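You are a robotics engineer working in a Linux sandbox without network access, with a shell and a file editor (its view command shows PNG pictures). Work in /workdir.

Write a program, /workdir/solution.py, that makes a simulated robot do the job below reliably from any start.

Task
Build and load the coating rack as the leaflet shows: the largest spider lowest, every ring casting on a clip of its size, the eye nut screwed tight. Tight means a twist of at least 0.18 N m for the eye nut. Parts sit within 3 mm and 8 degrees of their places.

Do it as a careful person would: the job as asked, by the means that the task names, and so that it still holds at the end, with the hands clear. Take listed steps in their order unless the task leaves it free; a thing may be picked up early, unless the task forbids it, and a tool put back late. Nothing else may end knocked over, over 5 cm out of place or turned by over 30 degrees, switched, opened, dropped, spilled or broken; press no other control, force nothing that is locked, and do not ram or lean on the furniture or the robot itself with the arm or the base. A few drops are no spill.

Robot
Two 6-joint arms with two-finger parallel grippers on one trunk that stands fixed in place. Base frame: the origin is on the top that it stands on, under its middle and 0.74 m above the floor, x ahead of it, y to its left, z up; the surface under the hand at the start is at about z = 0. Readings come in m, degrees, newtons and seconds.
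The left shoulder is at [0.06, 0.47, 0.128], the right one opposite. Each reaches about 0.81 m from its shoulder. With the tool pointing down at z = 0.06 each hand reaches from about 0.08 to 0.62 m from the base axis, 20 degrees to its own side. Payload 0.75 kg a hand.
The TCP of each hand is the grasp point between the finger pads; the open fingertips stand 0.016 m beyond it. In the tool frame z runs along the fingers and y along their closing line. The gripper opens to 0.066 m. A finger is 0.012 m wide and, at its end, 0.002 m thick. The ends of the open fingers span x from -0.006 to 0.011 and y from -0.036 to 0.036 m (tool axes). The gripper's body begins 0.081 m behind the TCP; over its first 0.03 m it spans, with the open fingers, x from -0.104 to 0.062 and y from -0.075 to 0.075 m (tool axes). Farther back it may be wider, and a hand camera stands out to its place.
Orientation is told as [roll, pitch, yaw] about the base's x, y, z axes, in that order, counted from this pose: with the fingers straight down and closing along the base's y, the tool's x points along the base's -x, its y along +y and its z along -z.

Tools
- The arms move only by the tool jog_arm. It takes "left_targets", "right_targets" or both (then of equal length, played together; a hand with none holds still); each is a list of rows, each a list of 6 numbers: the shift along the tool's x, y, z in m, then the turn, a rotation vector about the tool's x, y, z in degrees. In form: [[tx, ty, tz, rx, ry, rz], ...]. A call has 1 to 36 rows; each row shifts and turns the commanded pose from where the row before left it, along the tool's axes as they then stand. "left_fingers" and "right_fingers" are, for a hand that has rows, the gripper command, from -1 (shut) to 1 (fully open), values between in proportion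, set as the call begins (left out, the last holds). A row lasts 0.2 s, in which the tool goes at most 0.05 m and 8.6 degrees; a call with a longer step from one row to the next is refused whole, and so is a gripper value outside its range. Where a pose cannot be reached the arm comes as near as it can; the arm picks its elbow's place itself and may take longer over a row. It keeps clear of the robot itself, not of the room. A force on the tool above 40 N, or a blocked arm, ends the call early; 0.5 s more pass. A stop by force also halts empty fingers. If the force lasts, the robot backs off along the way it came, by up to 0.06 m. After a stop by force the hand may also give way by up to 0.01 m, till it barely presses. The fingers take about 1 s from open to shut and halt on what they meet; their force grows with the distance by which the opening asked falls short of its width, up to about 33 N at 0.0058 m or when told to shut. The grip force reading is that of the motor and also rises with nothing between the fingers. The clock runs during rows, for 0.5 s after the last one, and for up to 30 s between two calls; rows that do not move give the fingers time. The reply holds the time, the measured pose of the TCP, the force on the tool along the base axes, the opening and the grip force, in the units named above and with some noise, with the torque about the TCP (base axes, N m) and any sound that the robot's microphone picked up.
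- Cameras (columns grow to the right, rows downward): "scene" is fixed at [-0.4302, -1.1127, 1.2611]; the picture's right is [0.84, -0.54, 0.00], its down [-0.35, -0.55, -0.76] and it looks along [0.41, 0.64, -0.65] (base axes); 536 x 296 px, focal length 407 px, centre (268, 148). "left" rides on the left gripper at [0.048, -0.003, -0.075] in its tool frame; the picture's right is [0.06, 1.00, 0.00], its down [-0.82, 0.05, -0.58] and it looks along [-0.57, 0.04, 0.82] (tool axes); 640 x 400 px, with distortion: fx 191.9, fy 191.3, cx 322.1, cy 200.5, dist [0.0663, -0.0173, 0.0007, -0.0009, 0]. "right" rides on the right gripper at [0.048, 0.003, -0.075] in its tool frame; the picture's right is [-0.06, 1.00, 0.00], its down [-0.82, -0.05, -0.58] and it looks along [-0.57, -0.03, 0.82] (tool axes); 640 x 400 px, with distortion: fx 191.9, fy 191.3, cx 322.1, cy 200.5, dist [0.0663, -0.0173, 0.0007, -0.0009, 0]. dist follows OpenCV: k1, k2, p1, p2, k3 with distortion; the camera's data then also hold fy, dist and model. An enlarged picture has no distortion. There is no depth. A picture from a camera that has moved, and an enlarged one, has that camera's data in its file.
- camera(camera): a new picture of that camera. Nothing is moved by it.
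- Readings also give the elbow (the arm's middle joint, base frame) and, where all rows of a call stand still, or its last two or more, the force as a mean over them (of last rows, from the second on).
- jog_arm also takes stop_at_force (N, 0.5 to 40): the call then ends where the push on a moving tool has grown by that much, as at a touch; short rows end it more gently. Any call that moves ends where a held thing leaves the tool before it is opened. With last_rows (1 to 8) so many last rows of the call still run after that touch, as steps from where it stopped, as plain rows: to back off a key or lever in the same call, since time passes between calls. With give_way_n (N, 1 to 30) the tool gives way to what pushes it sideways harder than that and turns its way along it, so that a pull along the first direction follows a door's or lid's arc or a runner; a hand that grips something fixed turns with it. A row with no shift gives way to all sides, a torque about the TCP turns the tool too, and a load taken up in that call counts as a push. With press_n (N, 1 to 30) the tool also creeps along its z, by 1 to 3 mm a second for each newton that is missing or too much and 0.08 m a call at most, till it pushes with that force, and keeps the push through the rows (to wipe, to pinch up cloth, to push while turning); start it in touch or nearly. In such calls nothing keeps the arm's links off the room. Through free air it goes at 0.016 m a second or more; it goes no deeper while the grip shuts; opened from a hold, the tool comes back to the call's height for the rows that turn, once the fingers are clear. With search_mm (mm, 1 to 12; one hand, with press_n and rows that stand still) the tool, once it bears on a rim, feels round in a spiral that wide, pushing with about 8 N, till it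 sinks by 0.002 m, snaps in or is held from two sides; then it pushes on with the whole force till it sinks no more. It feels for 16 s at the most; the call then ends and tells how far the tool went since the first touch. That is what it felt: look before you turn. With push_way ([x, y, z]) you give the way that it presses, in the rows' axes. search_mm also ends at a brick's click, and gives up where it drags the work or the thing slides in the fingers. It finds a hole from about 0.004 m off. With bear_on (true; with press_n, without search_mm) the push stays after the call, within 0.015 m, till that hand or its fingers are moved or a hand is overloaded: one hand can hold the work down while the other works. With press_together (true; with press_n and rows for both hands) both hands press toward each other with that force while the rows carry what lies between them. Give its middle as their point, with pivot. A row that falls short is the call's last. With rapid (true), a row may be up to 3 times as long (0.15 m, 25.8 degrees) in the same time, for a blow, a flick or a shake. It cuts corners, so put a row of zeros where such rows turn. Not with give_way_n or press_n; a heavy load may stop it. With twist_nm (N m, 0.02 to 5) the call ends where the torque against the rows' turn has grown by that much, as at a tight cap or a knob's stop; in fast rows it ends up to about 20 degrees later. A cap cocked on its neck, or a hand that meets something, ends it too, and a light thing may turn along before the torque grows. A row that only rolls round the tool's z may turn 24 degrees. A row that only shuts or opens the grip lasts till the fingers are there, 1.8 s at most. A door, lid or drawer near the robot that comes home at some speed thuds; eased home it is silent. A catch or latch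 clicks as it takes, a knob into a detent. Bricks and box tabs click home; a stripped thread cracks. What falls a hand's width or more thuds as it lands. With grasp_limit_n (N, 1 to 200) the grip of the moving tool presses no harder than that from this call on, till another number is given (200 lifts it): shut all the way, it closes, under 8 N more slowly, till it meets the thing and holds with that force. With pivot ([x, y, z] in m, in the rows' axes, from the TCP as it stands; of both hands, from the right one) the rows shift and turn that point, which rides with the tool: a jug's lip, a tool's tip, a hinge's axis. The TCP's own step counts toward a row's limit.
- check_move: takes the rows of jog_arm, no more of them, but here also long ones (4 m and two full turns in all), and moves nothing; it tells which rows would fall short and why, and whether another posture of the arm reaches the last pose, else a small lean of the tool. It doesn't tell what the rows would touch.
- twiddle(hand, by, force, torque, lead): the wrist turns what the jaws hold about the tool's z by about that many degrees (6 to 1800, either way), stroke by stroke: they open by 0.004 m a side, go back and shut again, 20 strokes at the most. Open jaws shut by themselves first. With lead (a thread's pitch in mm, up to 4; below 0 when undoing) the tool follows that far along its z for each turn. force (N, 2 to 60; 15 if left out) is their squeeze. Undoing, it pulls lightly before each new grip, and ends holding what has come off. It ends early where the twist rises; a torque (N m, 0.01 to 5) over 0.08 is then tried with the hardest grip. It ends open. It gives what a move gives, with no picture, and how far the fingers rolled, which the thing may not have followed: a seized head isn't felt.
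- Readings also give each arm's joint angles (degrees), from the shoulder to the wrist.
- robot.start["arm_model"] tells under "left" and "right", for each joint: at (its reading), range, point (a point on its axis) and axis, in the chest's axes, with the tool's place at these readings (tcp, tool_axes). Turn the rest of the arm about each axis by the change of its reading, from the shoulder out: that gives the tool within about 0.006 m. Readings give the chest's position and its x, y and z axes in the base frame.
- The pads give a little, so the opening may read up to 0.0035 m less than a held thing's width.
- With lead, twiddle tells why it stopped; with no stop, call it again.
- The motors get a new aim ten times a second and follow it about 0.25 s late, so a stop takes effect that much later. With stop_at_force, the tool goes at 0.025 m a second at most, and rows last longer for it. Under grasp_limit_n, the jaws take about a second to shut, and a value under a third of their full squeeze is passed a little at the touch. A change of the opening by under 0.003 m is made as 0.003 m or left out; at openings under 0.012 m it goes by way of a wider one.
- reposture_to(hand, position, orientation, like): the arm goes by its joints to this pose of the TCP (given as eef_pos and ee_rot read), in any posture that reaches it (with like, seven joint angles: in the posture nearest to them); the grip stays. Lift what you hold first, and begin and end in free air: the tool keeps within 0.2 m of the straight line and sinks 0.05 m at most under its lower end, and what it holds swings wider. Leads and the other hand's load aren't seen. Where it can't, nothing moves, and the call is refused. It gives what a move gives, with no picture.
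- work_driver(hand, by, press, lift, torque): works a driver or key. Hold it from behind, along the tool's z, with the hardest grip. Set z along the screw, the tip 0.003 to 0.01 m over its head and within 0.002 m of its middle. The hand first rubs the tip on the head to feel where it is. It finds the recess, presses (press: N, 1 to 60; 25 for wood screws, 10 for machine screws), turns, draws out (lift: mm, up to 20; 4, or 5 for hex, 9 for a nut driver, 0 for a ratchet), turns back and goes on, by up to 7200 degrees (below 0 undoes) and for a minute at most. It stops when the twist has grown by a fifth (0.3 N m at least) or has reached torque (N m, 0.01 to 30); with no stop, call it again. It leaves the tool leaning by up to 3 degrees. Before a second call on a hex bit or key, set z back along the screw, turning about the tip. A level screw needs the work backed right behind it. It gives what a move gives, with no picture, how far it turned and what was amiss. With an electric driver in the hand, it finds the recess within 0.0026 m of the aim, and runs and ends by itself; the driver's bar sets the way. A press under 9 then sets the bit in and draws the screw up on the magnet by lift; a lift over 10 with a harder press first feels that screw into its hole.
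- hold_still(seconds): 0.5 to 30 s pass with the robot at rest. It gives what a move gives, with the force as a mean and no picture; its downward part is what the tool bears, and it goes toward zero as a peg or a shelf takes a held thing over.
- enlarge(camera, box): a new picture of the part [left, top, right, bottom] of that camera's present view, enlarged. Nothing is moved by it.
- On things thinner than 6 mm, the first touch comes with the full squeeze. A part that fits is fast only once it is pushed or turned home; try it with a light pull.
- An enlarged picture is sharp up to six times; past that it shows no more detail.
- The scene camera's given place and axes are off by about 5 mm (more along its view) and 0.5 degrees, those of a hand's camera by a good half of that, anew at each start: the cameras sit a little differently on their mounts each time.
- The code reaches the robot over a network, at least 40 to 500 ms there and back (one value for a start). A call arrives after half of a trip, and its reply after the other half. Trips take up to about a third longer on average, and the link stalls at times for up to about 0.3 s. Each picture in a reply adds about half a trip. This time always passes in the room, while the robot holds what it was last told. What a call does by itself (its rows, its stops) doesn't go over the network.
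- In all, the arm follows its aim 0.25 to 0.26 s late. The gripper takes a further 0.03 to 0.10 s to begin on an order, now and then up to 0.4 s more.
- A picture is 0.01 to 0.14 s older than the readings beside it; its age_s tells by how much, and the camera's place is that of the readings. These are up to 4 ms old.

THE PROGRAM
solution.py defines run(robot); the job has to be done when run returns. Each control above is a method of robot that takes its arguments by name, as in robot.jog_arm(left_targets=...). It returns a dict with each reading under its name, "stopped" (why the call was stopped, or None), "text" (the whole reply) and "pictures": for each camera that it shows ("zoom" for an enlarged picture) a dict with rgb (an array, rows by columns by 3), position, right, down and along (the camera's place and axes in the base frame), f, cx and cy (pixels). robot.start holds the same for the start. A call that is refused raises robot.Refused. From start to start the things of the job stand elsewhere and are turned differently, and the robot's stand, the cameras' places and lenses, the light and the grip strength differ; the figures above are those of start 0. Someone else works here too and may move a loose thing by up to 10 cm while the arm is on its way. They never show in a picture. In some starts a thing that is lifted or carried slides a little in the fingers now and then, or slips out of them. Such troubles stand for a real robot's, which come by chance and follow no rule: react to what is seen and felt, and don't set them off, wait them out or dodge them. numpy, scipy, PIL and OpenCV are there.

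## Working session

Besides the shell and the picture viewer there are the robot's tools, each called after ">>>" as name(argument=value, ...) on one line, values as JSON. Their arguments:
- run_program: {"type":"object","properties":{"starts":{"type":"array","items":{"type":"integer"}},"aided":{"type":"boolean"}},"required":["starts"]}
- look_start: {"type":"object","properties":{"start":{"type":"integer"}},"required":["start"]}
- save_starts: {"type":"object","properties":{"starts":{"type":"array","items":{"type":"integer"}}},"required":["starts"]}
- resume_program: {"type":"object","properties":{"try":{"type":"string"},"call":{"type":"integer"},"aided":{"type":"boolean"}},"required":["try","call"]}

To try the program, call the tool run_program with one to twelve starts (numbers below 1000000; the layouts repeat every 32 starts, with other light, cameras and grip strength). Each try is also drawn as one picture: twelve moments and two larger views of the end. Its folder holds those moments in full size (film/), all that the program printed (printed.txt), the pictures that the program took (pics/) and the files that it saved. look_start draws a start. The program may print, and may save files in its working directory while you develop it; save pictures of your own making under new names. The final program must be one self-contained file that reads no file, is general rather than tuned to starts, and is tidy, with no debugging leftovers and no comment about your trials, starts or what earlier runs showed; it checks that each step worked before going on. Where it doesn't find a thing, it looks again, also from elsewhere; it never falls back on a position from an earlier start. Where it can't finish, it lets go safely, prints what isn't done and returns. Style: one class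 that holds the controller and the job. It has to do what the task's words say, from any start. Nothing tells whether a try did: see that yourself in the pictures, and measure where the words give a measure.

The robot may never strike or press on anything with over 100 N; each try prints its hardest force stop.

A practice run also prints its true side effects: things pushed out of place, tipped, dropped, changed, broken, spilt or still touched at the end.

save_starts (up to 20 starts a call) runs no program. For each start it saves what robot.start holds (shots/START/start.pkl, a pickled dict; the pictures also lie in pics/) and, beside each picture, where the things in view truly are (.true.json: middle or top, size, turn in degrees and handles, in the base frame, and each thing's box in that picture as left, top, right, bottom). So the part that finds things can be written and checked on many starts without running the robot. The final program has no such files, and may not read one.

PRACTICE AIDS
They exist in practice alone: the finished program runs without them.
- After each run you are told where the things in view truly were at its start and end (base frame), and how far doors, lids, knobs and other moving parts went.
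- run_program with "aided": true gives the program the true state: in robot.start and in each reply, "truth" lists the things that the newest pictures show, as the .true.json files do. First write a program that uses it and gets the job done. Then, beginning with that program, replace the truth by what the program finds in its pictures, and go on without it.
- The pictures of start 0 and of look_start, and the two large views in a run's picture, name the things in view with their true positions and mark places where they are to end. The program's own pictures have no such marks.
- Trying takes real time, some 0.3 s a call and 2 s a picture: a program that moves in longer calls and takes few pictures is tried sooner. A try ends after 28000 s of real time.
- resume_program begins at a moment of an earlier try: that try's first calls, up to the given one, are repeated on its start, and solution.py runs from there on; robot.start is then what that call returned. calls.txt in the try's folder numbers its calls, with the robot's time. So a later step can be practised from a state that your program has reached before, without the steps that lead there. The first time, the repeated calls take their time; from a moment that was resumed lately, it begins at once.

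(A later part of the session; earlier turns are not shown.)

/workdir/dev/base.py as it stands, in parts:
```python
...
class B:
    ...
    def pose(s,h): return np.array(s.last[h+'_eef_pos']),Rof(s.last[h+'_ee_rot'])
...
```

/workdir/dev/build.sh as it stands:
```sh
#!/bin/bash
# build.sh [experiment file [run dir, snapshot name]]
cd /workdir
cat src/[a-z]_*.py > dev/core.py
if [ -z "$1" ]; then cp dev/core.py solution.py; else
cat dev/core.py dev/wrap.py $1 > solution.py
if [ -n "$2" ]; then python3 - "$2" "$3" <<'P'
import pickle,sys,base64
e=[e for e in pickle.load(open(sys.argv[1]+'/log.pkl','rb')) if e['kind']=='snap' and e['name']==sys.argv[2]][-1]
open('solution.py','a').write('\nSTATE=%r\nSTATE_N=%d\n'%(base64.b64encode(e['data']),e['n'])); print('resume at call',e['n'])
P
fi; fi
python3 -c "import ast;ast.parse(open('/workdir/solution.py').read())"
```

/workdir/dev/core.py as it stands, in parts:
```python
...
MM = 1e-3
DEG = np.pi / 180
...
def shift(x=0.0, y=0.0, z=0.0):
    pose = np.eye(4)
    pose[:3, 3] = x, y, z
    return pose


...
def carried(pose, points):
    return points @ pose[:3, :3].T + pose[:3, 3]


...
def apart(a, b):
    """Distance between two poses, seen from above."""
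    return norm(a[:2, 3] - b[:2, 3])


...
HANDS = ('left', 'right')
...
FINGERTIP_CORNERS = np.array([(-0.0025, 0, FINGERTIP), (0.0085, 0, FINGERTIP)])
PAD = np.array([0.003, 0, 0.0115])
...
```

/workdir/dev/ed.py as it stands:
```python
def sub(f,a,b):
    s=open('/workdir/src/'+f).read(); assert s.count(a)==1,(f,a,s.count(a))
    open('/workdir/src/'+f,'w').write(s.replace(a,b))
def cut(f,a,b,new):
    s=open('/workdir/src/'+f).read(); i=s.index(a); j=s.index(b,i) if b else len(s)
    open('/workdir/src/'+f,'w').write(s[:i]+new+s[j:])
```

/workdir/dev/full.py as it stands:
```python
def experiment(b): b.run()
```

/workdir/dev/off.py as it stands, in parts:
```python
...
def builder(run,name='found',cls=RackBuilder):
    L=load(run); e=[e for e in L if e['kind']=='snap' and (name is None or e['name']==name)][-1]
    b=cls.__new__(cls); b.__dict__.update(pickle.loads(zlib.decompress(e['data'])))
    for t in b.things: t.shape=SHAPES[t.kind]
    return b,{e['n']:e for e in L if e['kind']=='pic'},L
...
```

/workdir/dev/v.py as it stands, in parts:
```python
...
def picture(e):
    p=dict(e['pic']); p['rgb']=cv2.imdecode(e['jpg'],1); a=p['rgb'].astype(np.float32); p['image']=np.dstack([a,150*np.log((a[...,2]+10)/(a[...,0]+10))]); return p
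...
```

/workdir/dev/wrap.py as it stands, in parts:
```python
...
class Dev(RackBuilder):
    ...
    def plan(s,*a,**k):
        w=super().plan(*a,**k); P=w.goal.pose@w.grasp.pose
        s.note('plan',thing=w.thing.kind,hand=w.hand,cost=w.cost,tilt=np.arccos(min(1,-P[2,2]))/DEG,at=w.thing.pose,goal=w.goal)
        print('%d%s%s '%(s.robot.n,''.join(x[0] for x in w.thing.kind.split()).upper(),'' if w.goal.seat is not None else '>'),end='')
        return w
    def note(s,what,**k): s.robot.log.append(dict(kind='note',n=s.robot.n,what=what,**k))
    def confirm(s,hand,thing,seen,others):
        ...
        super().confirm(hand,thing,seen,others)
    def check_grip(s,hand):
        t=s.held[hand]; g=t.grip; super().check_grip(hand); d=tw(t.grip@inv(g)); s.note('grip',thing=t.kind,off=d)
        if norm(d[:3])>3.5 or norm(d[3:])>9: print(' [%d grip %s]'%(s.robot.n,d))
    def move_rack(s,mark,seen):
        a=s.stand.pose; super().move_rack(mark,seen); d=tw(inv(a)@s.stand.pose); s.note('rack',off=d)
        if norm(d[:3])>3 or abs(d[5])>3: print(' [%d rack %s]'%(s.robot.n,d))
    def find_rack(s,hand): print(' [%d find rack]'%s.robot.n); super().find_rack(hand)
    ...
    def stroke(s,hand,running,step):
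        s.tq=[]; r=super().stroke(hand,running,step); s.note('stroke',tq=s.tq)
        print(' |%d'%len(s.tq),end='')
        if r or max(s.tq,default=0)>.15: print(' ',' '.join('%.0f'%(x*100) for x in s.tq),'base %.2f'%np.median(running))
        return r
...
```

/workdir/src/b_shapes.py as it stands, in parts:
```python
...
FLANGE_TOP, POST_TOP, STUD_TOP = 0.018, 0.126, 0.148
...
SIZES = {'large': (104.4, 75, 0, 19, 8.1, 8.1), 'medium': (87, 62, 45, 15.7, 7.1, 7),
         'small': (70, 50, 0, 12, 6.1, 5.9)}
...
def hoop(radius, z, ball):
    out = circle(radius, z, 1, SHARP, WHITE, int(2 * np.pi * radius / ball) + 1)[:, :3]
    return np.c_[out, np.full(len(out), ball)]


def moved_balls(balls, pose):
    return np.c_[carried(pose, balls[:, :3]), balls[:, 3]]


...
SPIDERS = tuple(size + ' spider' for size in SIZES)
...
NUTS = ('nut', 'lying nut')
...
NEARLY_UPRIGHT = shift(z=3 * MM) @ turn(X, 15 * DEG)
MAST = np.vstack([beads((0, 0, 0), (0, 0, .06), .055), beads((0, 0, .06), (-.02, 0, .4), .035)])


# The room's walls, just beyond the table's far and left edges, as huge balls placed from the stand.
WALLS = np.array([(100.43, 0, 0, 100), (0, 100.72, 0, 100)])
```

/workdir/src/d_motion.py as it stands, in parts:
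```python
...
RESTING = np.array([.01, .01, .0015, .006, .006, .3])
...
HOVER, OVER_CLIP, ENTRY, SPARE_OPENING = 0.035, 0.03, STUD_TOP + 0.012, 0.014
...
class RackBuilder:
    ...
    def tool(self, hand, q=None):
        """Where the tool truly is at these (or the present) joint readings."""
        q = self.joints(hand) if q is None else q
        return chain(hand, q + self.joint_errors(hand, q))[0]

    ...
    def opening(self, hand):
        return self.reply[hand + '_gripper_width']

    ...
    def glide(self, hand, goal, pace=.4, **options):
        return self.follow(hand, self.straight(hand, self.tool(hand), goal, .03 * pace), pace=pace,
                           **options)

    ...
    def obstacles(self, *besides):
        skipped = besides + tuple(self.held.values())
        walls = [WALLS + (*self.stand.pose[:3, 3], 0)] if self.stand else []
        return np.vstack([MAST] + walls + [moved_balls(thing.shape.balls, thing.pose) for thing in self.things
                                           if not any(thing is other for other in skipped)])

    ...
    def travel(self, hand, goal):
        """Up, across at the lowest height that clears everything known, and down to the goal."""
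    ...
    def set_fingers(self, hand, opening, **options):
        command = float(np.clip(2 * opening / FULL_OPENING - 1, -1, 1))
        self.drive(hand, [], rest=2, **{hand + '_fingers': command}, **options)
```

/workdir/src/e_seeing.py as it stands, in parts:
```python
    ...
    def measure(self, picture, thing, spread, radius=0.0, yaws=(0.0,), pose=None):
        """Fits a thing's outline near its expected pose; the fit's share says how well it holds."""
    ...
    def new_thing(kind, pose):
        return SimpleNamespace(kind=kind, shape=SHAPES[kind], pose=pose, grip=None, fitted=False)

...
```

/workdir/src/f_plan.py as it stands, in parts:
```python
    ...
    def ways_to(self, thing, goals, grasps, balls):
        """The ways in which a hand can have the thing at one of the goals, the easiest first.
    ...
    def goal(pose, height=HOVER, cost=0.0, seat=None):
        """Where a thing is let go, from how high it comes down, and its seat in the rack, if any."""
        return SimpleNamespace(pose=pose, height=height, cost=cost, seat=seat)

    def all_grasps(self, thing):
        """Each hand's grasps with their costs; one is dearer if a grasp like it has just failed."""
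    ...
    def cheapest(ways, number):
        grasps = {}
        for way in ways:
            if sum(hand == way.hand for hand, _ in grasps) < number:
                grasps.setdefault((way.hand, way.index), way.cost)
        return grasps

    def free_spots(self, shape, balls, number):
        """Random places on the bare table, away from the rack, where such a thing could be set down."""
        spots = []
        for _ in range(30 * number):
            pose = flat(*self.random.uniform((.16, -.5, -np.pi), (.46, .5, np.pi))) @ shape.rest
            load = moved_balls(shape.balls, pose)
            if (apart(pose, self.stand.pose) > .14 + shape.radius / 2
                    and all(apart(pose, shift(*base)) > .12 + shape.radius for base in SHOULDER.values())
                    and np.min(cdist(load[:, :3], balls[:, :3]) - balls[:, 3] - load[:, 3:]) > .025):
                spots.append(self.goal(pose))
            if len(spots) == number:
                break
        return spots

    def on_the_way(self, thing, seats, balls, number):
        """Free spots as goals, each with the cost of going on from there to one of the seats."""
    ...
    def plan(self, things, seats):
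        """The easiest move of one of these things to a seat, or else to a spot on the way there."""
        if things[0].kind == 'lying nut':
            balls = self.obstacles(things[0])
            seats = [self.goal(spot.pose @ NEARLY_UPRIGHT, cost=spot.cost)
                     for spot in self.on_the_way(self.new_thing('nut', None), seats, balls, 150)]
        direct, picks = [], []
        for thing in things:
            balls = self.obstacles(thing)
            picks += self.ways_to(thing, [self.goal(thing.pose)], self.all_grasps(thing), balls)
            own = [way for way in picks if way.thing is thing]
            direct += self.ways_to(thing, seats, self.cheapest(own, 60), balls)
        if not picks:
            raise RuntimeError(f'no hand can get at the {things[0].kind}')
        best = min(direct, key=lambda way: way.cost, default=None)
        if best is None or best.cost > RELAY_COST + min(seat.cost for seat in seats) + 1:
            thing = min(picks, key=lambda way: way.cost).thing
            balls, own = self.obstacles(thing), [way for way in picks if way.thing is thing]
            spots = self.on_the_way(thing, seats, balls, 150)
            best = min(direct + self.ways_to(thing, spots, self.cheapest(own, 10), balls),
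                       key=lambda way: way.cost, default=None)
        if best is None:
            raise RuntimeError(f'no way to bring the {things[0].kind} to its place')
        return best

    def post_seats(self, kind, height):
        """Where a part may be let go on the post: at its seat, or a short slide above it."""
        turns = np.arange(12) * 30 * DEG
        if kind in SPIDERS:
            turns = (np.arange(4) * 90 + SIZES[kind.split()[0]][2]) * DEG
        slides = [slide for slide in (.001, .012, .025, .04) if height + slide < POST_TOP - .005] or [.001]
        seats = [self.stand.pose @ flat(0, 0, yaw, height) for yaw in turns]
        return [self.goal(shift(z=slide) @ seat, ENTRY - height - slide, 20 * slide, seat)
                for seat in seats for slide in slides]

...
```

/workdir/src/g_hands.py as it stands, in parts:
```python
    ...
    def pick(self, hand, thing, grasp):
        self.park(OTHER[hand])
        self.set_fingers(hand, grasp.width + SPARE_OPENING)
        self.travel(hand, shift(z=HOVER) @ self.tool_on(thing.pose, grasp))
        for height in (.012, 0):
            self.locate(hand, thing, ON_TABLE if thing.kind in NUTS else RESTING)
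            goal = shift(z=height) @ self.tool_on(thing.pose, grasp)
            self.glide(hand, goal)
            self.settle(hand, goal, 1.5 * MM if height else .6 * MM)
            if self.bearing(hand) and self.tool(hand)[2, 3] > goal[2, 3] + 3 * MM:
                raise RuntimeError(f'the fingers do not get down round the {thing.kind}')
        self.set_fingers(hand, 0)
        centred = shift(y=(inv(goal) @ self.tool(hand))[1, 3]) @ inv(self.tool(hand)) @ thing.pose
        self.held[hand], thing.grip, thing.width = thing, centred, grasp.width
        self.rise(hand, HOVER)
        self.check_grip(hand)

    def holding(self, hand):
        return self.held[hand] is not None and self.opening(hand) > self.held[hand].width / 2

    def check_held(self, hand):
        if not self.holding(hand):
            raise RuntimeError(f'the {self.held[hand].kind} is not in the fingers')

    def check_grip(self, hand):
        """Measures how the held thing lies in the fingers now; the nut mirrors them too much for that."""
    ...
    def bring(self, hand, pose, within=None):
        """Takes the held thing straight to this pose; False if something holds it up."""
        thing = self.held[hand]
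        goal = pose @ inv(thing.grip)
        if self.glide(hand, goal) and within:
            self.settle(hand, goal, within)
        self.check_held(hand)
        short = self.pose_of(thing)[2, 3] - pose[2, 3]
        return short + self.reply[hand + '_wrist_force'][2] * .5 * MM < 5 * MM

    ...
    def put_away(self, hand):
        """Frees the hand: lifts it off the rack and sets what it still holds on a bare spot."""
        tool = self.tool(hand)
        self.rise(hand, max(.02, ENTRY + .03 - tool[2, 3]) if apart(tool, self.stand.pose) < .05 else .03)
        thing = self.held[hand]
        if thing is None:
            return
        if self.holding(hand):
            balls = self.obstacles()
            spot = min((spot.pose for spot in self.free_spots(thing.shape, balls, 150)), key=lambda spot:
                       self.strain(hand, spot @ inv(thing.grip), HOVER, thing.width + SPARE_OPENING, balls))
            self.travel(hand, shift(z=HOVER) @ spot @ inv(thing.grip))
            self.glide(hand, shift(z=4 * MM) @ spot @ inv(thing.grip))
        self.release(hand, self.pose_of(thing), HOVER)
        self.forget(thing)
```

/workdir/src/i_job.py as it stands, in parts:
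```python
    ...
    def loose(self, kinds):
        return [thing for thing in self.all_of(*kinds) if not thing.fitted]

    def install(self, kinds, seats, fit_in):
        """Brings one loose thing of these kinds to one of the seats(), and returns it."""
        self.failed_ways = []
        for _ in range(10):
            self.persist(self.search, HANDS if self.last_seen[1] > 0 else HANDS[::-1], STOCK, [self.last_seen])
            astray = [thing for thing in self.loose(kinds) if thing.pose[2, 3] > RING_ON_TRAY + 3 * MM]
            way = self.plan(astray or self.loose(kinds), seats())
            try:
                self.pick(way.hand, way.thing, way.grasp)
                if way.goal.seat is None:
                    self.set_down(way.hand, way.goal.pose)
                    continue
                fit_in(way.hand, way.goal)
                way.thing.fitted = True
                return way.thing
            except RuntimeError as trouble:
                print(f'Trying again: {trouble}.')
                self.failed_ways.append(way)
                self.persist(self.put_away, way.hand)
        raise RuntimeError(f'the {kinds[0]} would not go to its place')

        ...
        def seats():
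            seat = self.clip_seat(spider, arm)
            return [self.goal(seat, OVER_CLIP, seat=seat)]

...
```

View /workdir/view/a.png

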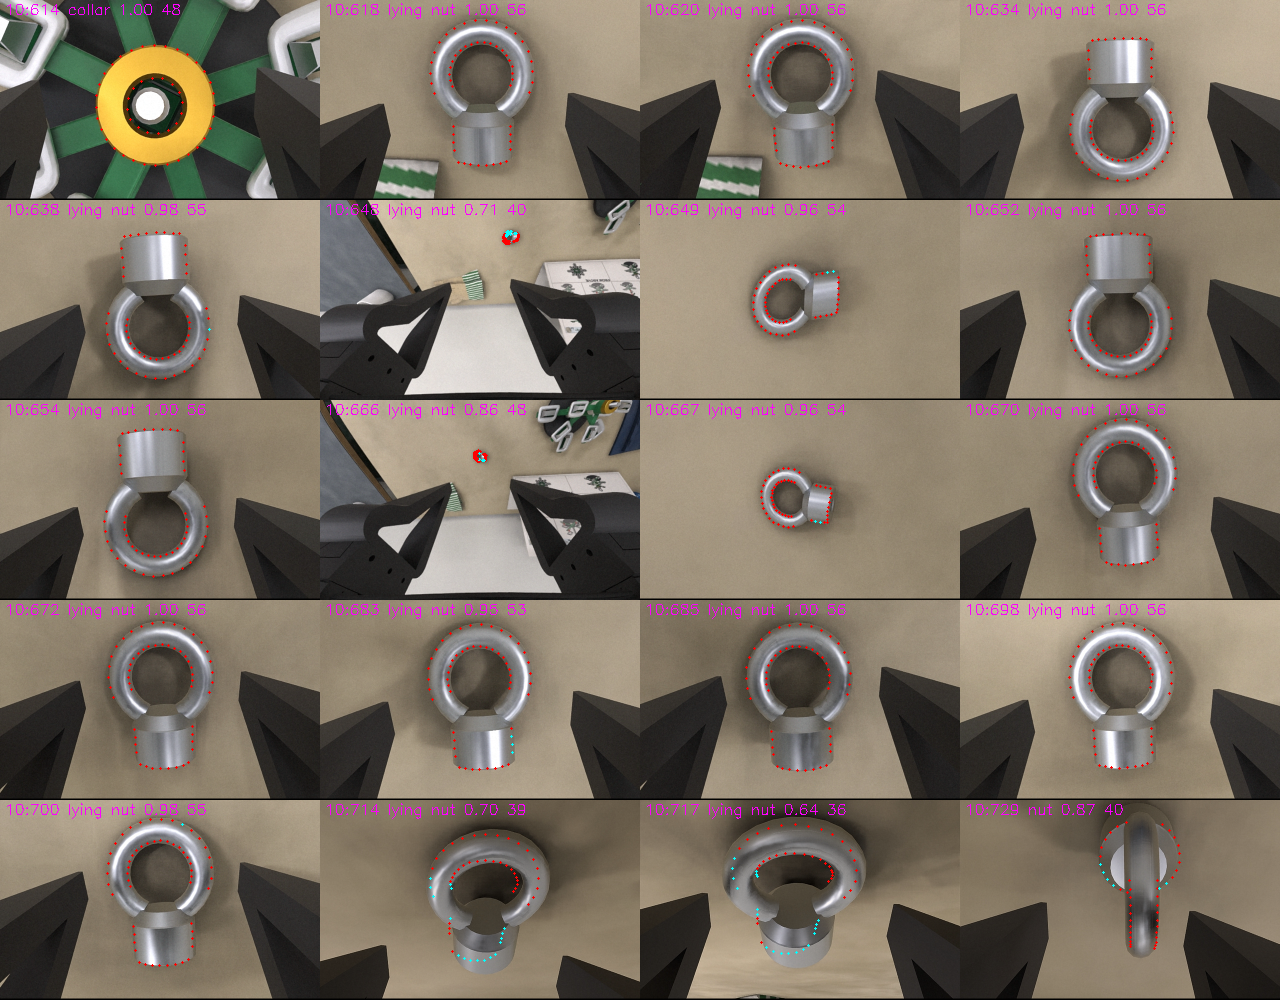

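```bash
cd /workdir; cat > dev/w8.py <<'P'
from off import *
import glob,os
for d in sorted(glob.glob('/workdir/runs/0[23][0-9]_*')):
    run=os.path.basename(d)
    if run<'028' or not os.path.exists(d+'/log.pkl'): continue
    try: b,P,L=builder(run,None)
    except Exception: continue
    b.things=[]; b.held=dict.fromkeys(HANDS); cur=None; calls={e['n']:e for e in L if e['kind']=='call'}; fit=None
    for e in L:
        if e['kind']=='note' and e['what']=='plan': cur=e
        if e['kind']=='fit': fit=e
        if cur and cur['thing']=='lying nut' and e['kind']=='call' and e['kw'].get(cur['hand']+'_fingers')==-1:
            h=cur['hand']; b.reply=calls[max(n for n in calls if n<e['n'])]['r']; T=b.tool(h)
            t=b.new_thing('lying nut',fit['pose']); p=picture(P[fit['n']]); f=b.measure(p,t,RESTING*(1,1,3,1,1,1))
            eye=lambda A:(carried(inv(T)@A,.0295*Z)-PAD)*1e3
            nx=calls[e['n']+1]['r']; tips=carried(T,FINGERTIP_CORNERS)[:,2].min()
            print(run,e['n'],h[0],'tilt %3.0f'%(np.arcsin(T[2,0])/DEG),'roll %.1f'%(np.arcsin(T[2,1])/DEG),'eye',eye(fit['pose']).round(1),'free',eye(f.pose).round(1),'yaw %.0f'%(np.arcsin((inv(T)@f.pose)[1,2])/DEG),'tips %.1f'%(tips*1e3),'Fz',b.reply[h+'_wrist_force'][2],e['r'][h+'_wrist_force'][2],'w',e['r'][h+'_gripper_width'],nx[h+'_gripper_width'])
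P
cd dev; python3 w8.py
```

```text
028_start11 705 r tilt  22 roll 0.6 eye [-0.6 -0.2  1.7] free [-0.8 -0.3  2.7] yaw 0 tips 4.1 Fz 0.5 1.1 w 0.0351 0.0351
029_start11 699 r tilt  23 roll 0.4 eye [-0.7 -0.1  1.1] free [-0.9 -0.2  2.2] yaw 0 tips 3.9 Fz 0.7 0.5 w 0.0351 0.0351
030_start13 793 r tilt  32 roll 0.1 eye [0.2 0.1 1.6] free [ 0.1 -0.2  2.1] yaw -2 tips 2.0 Fz -1.9 -0.8 w 0.0351 0.0351
030_start2 858 r tilt  27 roll 0.2 eye [-0.7  0.6  1.1] free [-1.1  0.5  2.7] yaw -1 tips 5.2 Fz 0.6 1.3 w 0.035 0.035
030_start4 873 r tilt  32 roll 0.1 eye [-0.1  0.5  0.6] free [-0.4  0.6  1.8] yaw 0 tips 0.2 Fz 1.0 0.7 w 0.0352 0.0352
034_start2 861 r tilt  35 roll 1.2 eye [-1.9  0.7  6.1] free [-0.3  0.9  4.7] yaw -1 tips 6.5 Fz 23.6 24.7 w 0.0 0.0
034_start2 885 r tilt  35 roll -1.3 eye [-2.5  2.9  1.7] free [-2.5  2.9  1.4] yaw 7 tips 4.0 Fz 12.2 9.6 w 0.0347 0.0347
034_start2 914 r tilt  35 roll 0.0 eye [-0.3 -0.6  1.9] free [-4.2 -3.7 -3.3] yaw -3 tips 1.9 Fz 4.0 3.5 w 0.035 0.035
035_start10 624 r tilt  -0 roll -0.0 eye [-0.4 -0.   0.6] free [-1.2 -0.   2.6] yaw -0 tips 2.4 Fz 0.6 1.8 w 0.0352 0.0352
035_start10 640 r tilt  36 roll -0.1 eye [-0.8  0.2  1.4] free [-1.7 -0.1  3.6] yaw -1 tips 1.5 Fz 1.1 5.3 w 0.0337 0.0074
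035_start10 658 r tilt  36 roll -0.5 eye [-0.5  0.3  1.6] free [-1.   0.1  3.4] yaw -0 tips 0.9 Fz -0.6 1.4 w 0.0333 0.0
035_start10 674 r tilt  -0 roll 0.3 eye [-0.5 -0.4  1.6] free [-1.5 -0.3  3.3] yaw 0 tips 3.4 Fz 0.6 4.6 w 0.0348 0.0348
035_start10 689 r tilt   4 roll 0.0 eye [-0.2  0.5  1.7] free [-0.8  0.5  2.7] yaw 0 tips 3.4 Fz -0.3 -0.1 w 0.0348 0.0348
035_start10 703 r tilt   4 roll 0.1 eye [-0.8 -0.3  1. ] free [-1.7 -0.2  2.2] yaw 1 tips 2.8 Fz -0.6 -0.7 w 0.0352 0.0348
035_start10 719 l tilt -44 roll 0.2 eye [2.2 1.3 2.7] free [ 3.2  0.9 -0.8] yaw -2 tips 3.2 Fz 11.7 5.7 w 0.0348 0.0348
035_start3 609 r tilt  36 roll 0.2 eye [-0.7  0.7  1.1] free [-0.8  0.7  1.6] yaw 0 tips 0.8 Fz -0.2 4.2 w 0.0352 0.0352
035_start8 806 r tilt  35 roll 0.1 eye [-0.5 -0.2  1.5] free [-0.2 -0.2  0.8] yaw -0 tips 2.4 Fz 0.1 0.9 w 0.0351 0.0351
```

```bash
cd /workdir/dev; python3 - <<'P'
from ed import *
sub('b_shapes.py',"MAST = np.vstack","""# The room that the loaded rack will take.
RACK_ROOM = MM * np.vstack([hoop(SIZES[size][0] - 14, 42 + 36 * tier, 14) for tier, size in enumerate(SIZES)])
MAST = np.vstack""")
sub('b_shapes.py',"""(-.02, 0, .4), .035)])


""","""(-.02, 0, .4), .035)])
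""")
sub('f_plan.py',"self.cheapest(own, 60)","self.cheapest(own, 100)")
sub('f_plan.py',"    def post_seats(",'''    def plan_aside(self, kinds):
        """A move that takes away a part which is needed later, if the growing rack would hem it in."""
        for thing in self.loose(SPIDERS + NUTS + ('spacer', 'collar')):
            if thing.kind in kinds or apart(thing.pose, self.stand.pose) > .22:
                continue
            here, grasps, now = [self.goal(thing.pose)], self.all_grasps(thing), self.obstacles(thing)
            later = np.vstack([now, moved_balls(RACK_ROOM, self.stand.pose)])
            if not self.ways_to(thing, here, grasps, later):
                spots = self.on_the_way(thing, self.post_seats(thing.kind, POST_TOP), later, 150)
                ways = self.ways_to(thing, spots, self.cheapest(self.ways_to(thing, here, grasps, now), 10), later)
                if ways:
                    return ways[0]
        return None

    def post_seats(''')
sub('i_job.py',"way = self.plan(astray or self.loose(kinds), seats())","way = self.plan_aside(kinds) or self.plan(astray or self.loose(kinds), seats())")
sub('i_job.py',"for _ in range(10):","for _ in range(14):")
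sub('g_hands.py',"""        self.set_fingers(hand, 0)
        centred""","""        if thing.kind == 'lying nut':
            # Its eye is safe in the pads only if the fingertips touch the table.
            self.glide(hand, shift(z=-2.5 * MM) @ goal)
        self.set_fingers(hand, 0)
        centred""")
sub('g_hands.py',"[2] * .5 * MM < 5 * MM","[2] * .25 * MM < 5 * MM")
sub('g_hands.py',"        if self.holding(hand):\n            balls","        if self.opening(hand) > 2 * MM:\n            balls")
sub('g_hands.py',"""            self.travel(hand, shift(z=HOVER) @ spot @ inv(thing.grip))
            self.glide(hand, shift(z=4 * MM) @ spot @ inv(thing.grip))
""","""            self.travel(hand, shift(z=1.5 * HOVER) @ spot @ inv(thing.grip))
            self.glide(hand, shift(z=3 * MM) @ spot @ inv(thing.grip), stop_at_force=10)
""")
cut('g_hands.py',"    def holding(","    def check_grip",'''    def check_held(self, hand):
        if self.opening(hand) < self.held[hand].width / 2:
            raise RuntimeError(f'the {self.held[hand].kind} is not in the fingers')

''')
s=open('wrap.py').read()
s=s.replace("    def note(s,what","""    def plan_aside(s,kinds):
        w=super().plan_aside(kinds)
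        if w: s.note('plan',thing=w.thing.kind,hand=w.hand,cost=w.cost,tilt=0,at=w.thing.pose,goal=w.goal); print('%d aside:%s '%(s.robot.n,w.thing.kind),end='')
        return w
    def note(s,what""")
s=s.replace("if norm(d[:3])>3 or abs(d[5])>3:","if norm(d[:3])>5 or abs(d[5])>3:").replace("if norm(d[:3])>3.5 or norm(d[3:])>9:","if norm(d[:3])>5 or norm(d[3:])>9:")
s=s.replace("""        print(' |%d'%len(s.tq),end='')
        if r or max(s.tq,default=0)>.15: print(' ',' '.join('%.0f'%(x*100) for x in s.tq),'base %.2f'%np.median(running))""","""        print('|',end='')
        if r or max(s.tq,default=0)>.15: print(' '.join('%.0f'%(x*100) for x in s.tq[-8:]),'base %.2f'%np.median(running))""")
s=s.replace("""        print('%d%s%s '%(s.robot.n,''.join(x[0] for x in w.thing.kind.split()).upper(),'' if w.goal.seat is not None else '>'),end='')""","""        print('%s%s '%(''.join(x[0] for x in w.thing.kind.split()).upper(),'' if w.goal.seat is not None else '>'),end='')""")
open('wrap.py','w').write(s)
P
cd ..; grep -n "holding" src/*.py; dev/build.sh dev/full.py; cd dev; python3 - <<'P'
from off import *
import time
b,P,L=builder('035_start9','found'); t=time.time(); w=b.plan_aside(('spacer',)); print(w.thing.kind,w.hand,w.cost,w.goal.pose[:3,3],time.time()-t)
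for r in ['035_start%d'%k for k in (1,3,5,6,7,8,10)]:
    b,P,L=builder(r,'found'); print(r,b.plan_aside(('x',)) is not None,end='; ')
P
python3 st.py 035_start1 035_start6 035_start10 | cut -c1-220
```

```text
collar left 5.741512509590568 [0.45 0.5  0.  ] 5.928984642028809
035_start1 False; 035_start3 False; 035_start5 False; 035_start6 False; 035_start7 False; 035_start8 False; 035_start10 False; 035_start1 78 calls [29 22 14  4  2  4  2  0  1] err p50 0.61 p90 1.13 max 1.48 bad at []
    left [ 0.04  0.01  0.08 -0.05 -0.15 -0.  ] [-0.15  0.    0.02  0.04  0.12  0.02]
    right [ 0.08  0.05 -0.06  0.08 -0.16  0.08] [-0.07  0.06  0.03 -0.05 -0.01 -0.09]
    confirm spacer 3 max [0.4 0.6 1.6 0.1 0.  0. ]
    confirm spider 3 max [0.8 0.4 1.2 0.5 0.8 0.2]
    confirm ring 12 max [0.6 0.7 2.4 0.6 0.7 5. ]
    confirm collar 1 max [0.  0.2 0.4 0.1 0.1 0. ]
035_start6 94 calls [34 26 17 11  0  1  2  1  2] err p50 0.73 p90 1.40 max 1.89 bad at [(183, np.float64(1.8)), (379, np.float64(1.7)), (499, np.float64(1.9)), (642, np.float64(1.8)), (650, np.float64(1.7))]
    left [ 0.08  0.05 -0.12  0.01 -0.08  0.06] [-0.19 -0.06  0.09 -0.17  0.12  0.  ]
    right [ 0.05  0.02 -0.06  0.11 -0.04  0.03] [-0.09 -0.05  0.05 -0.06  0.09 -0.08]
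    confirm spacer 3 max [0.7 1.8 1.1 0.2 0.1 0. ]
    confirm spider 3 max [0.7 1.4 0.9 0.5 0.4 0.2]
    confirm ring 12 max [1.9 0.9 2.9 0.8 2.2 2.6]
    confirm collar 1 max [0.6 0.  0.3 0.  0.  0. ]
035_start10 102 calls [37 22 25  8  4  4  1  1] err p50 0.68 p90 1.40 max 2.63 bad at [(403, np.float64(1.8)), (526, np.float64(1.7)), (573, np.float64(1.7)), (619, np.float64(1.7)), (718, np.float64(2.6)), (723, np.floa
    left [ 0.02  0.3   0.15  0.01 -0.07 -0.01] [-0.07 -0.17 -0.04 -0.01 -0.12 -0.34]
    right [ 0.02 -0.04  0.03 -0.01 -0.1  -0.03] [ 0.02 -0.05  0.02 -0.16 -0.07  0.  ]
    confirm spacer 3 max [0.5 1.6 1.1 0.2 0.  0. ]
    confirm spider 3 max [0.7 0.6 0.7 0.2 0.3 0.2]
    confirm ring 12 max [1.  0.6 3.8 0.8 1.4 1.6]
    confirm collar 1 max [0.4 1.  0.3 0.1 0.  0. ]
```

```bash
cd /workdir/dev; python3 - <<'P'
from ed import *
sub('f_plan.py',"(.46, .5, np.pi)","(.41, .5, np.pi)")
P
cd ..; dev/build.sh dev/full.py
```

```text
(no output)
```

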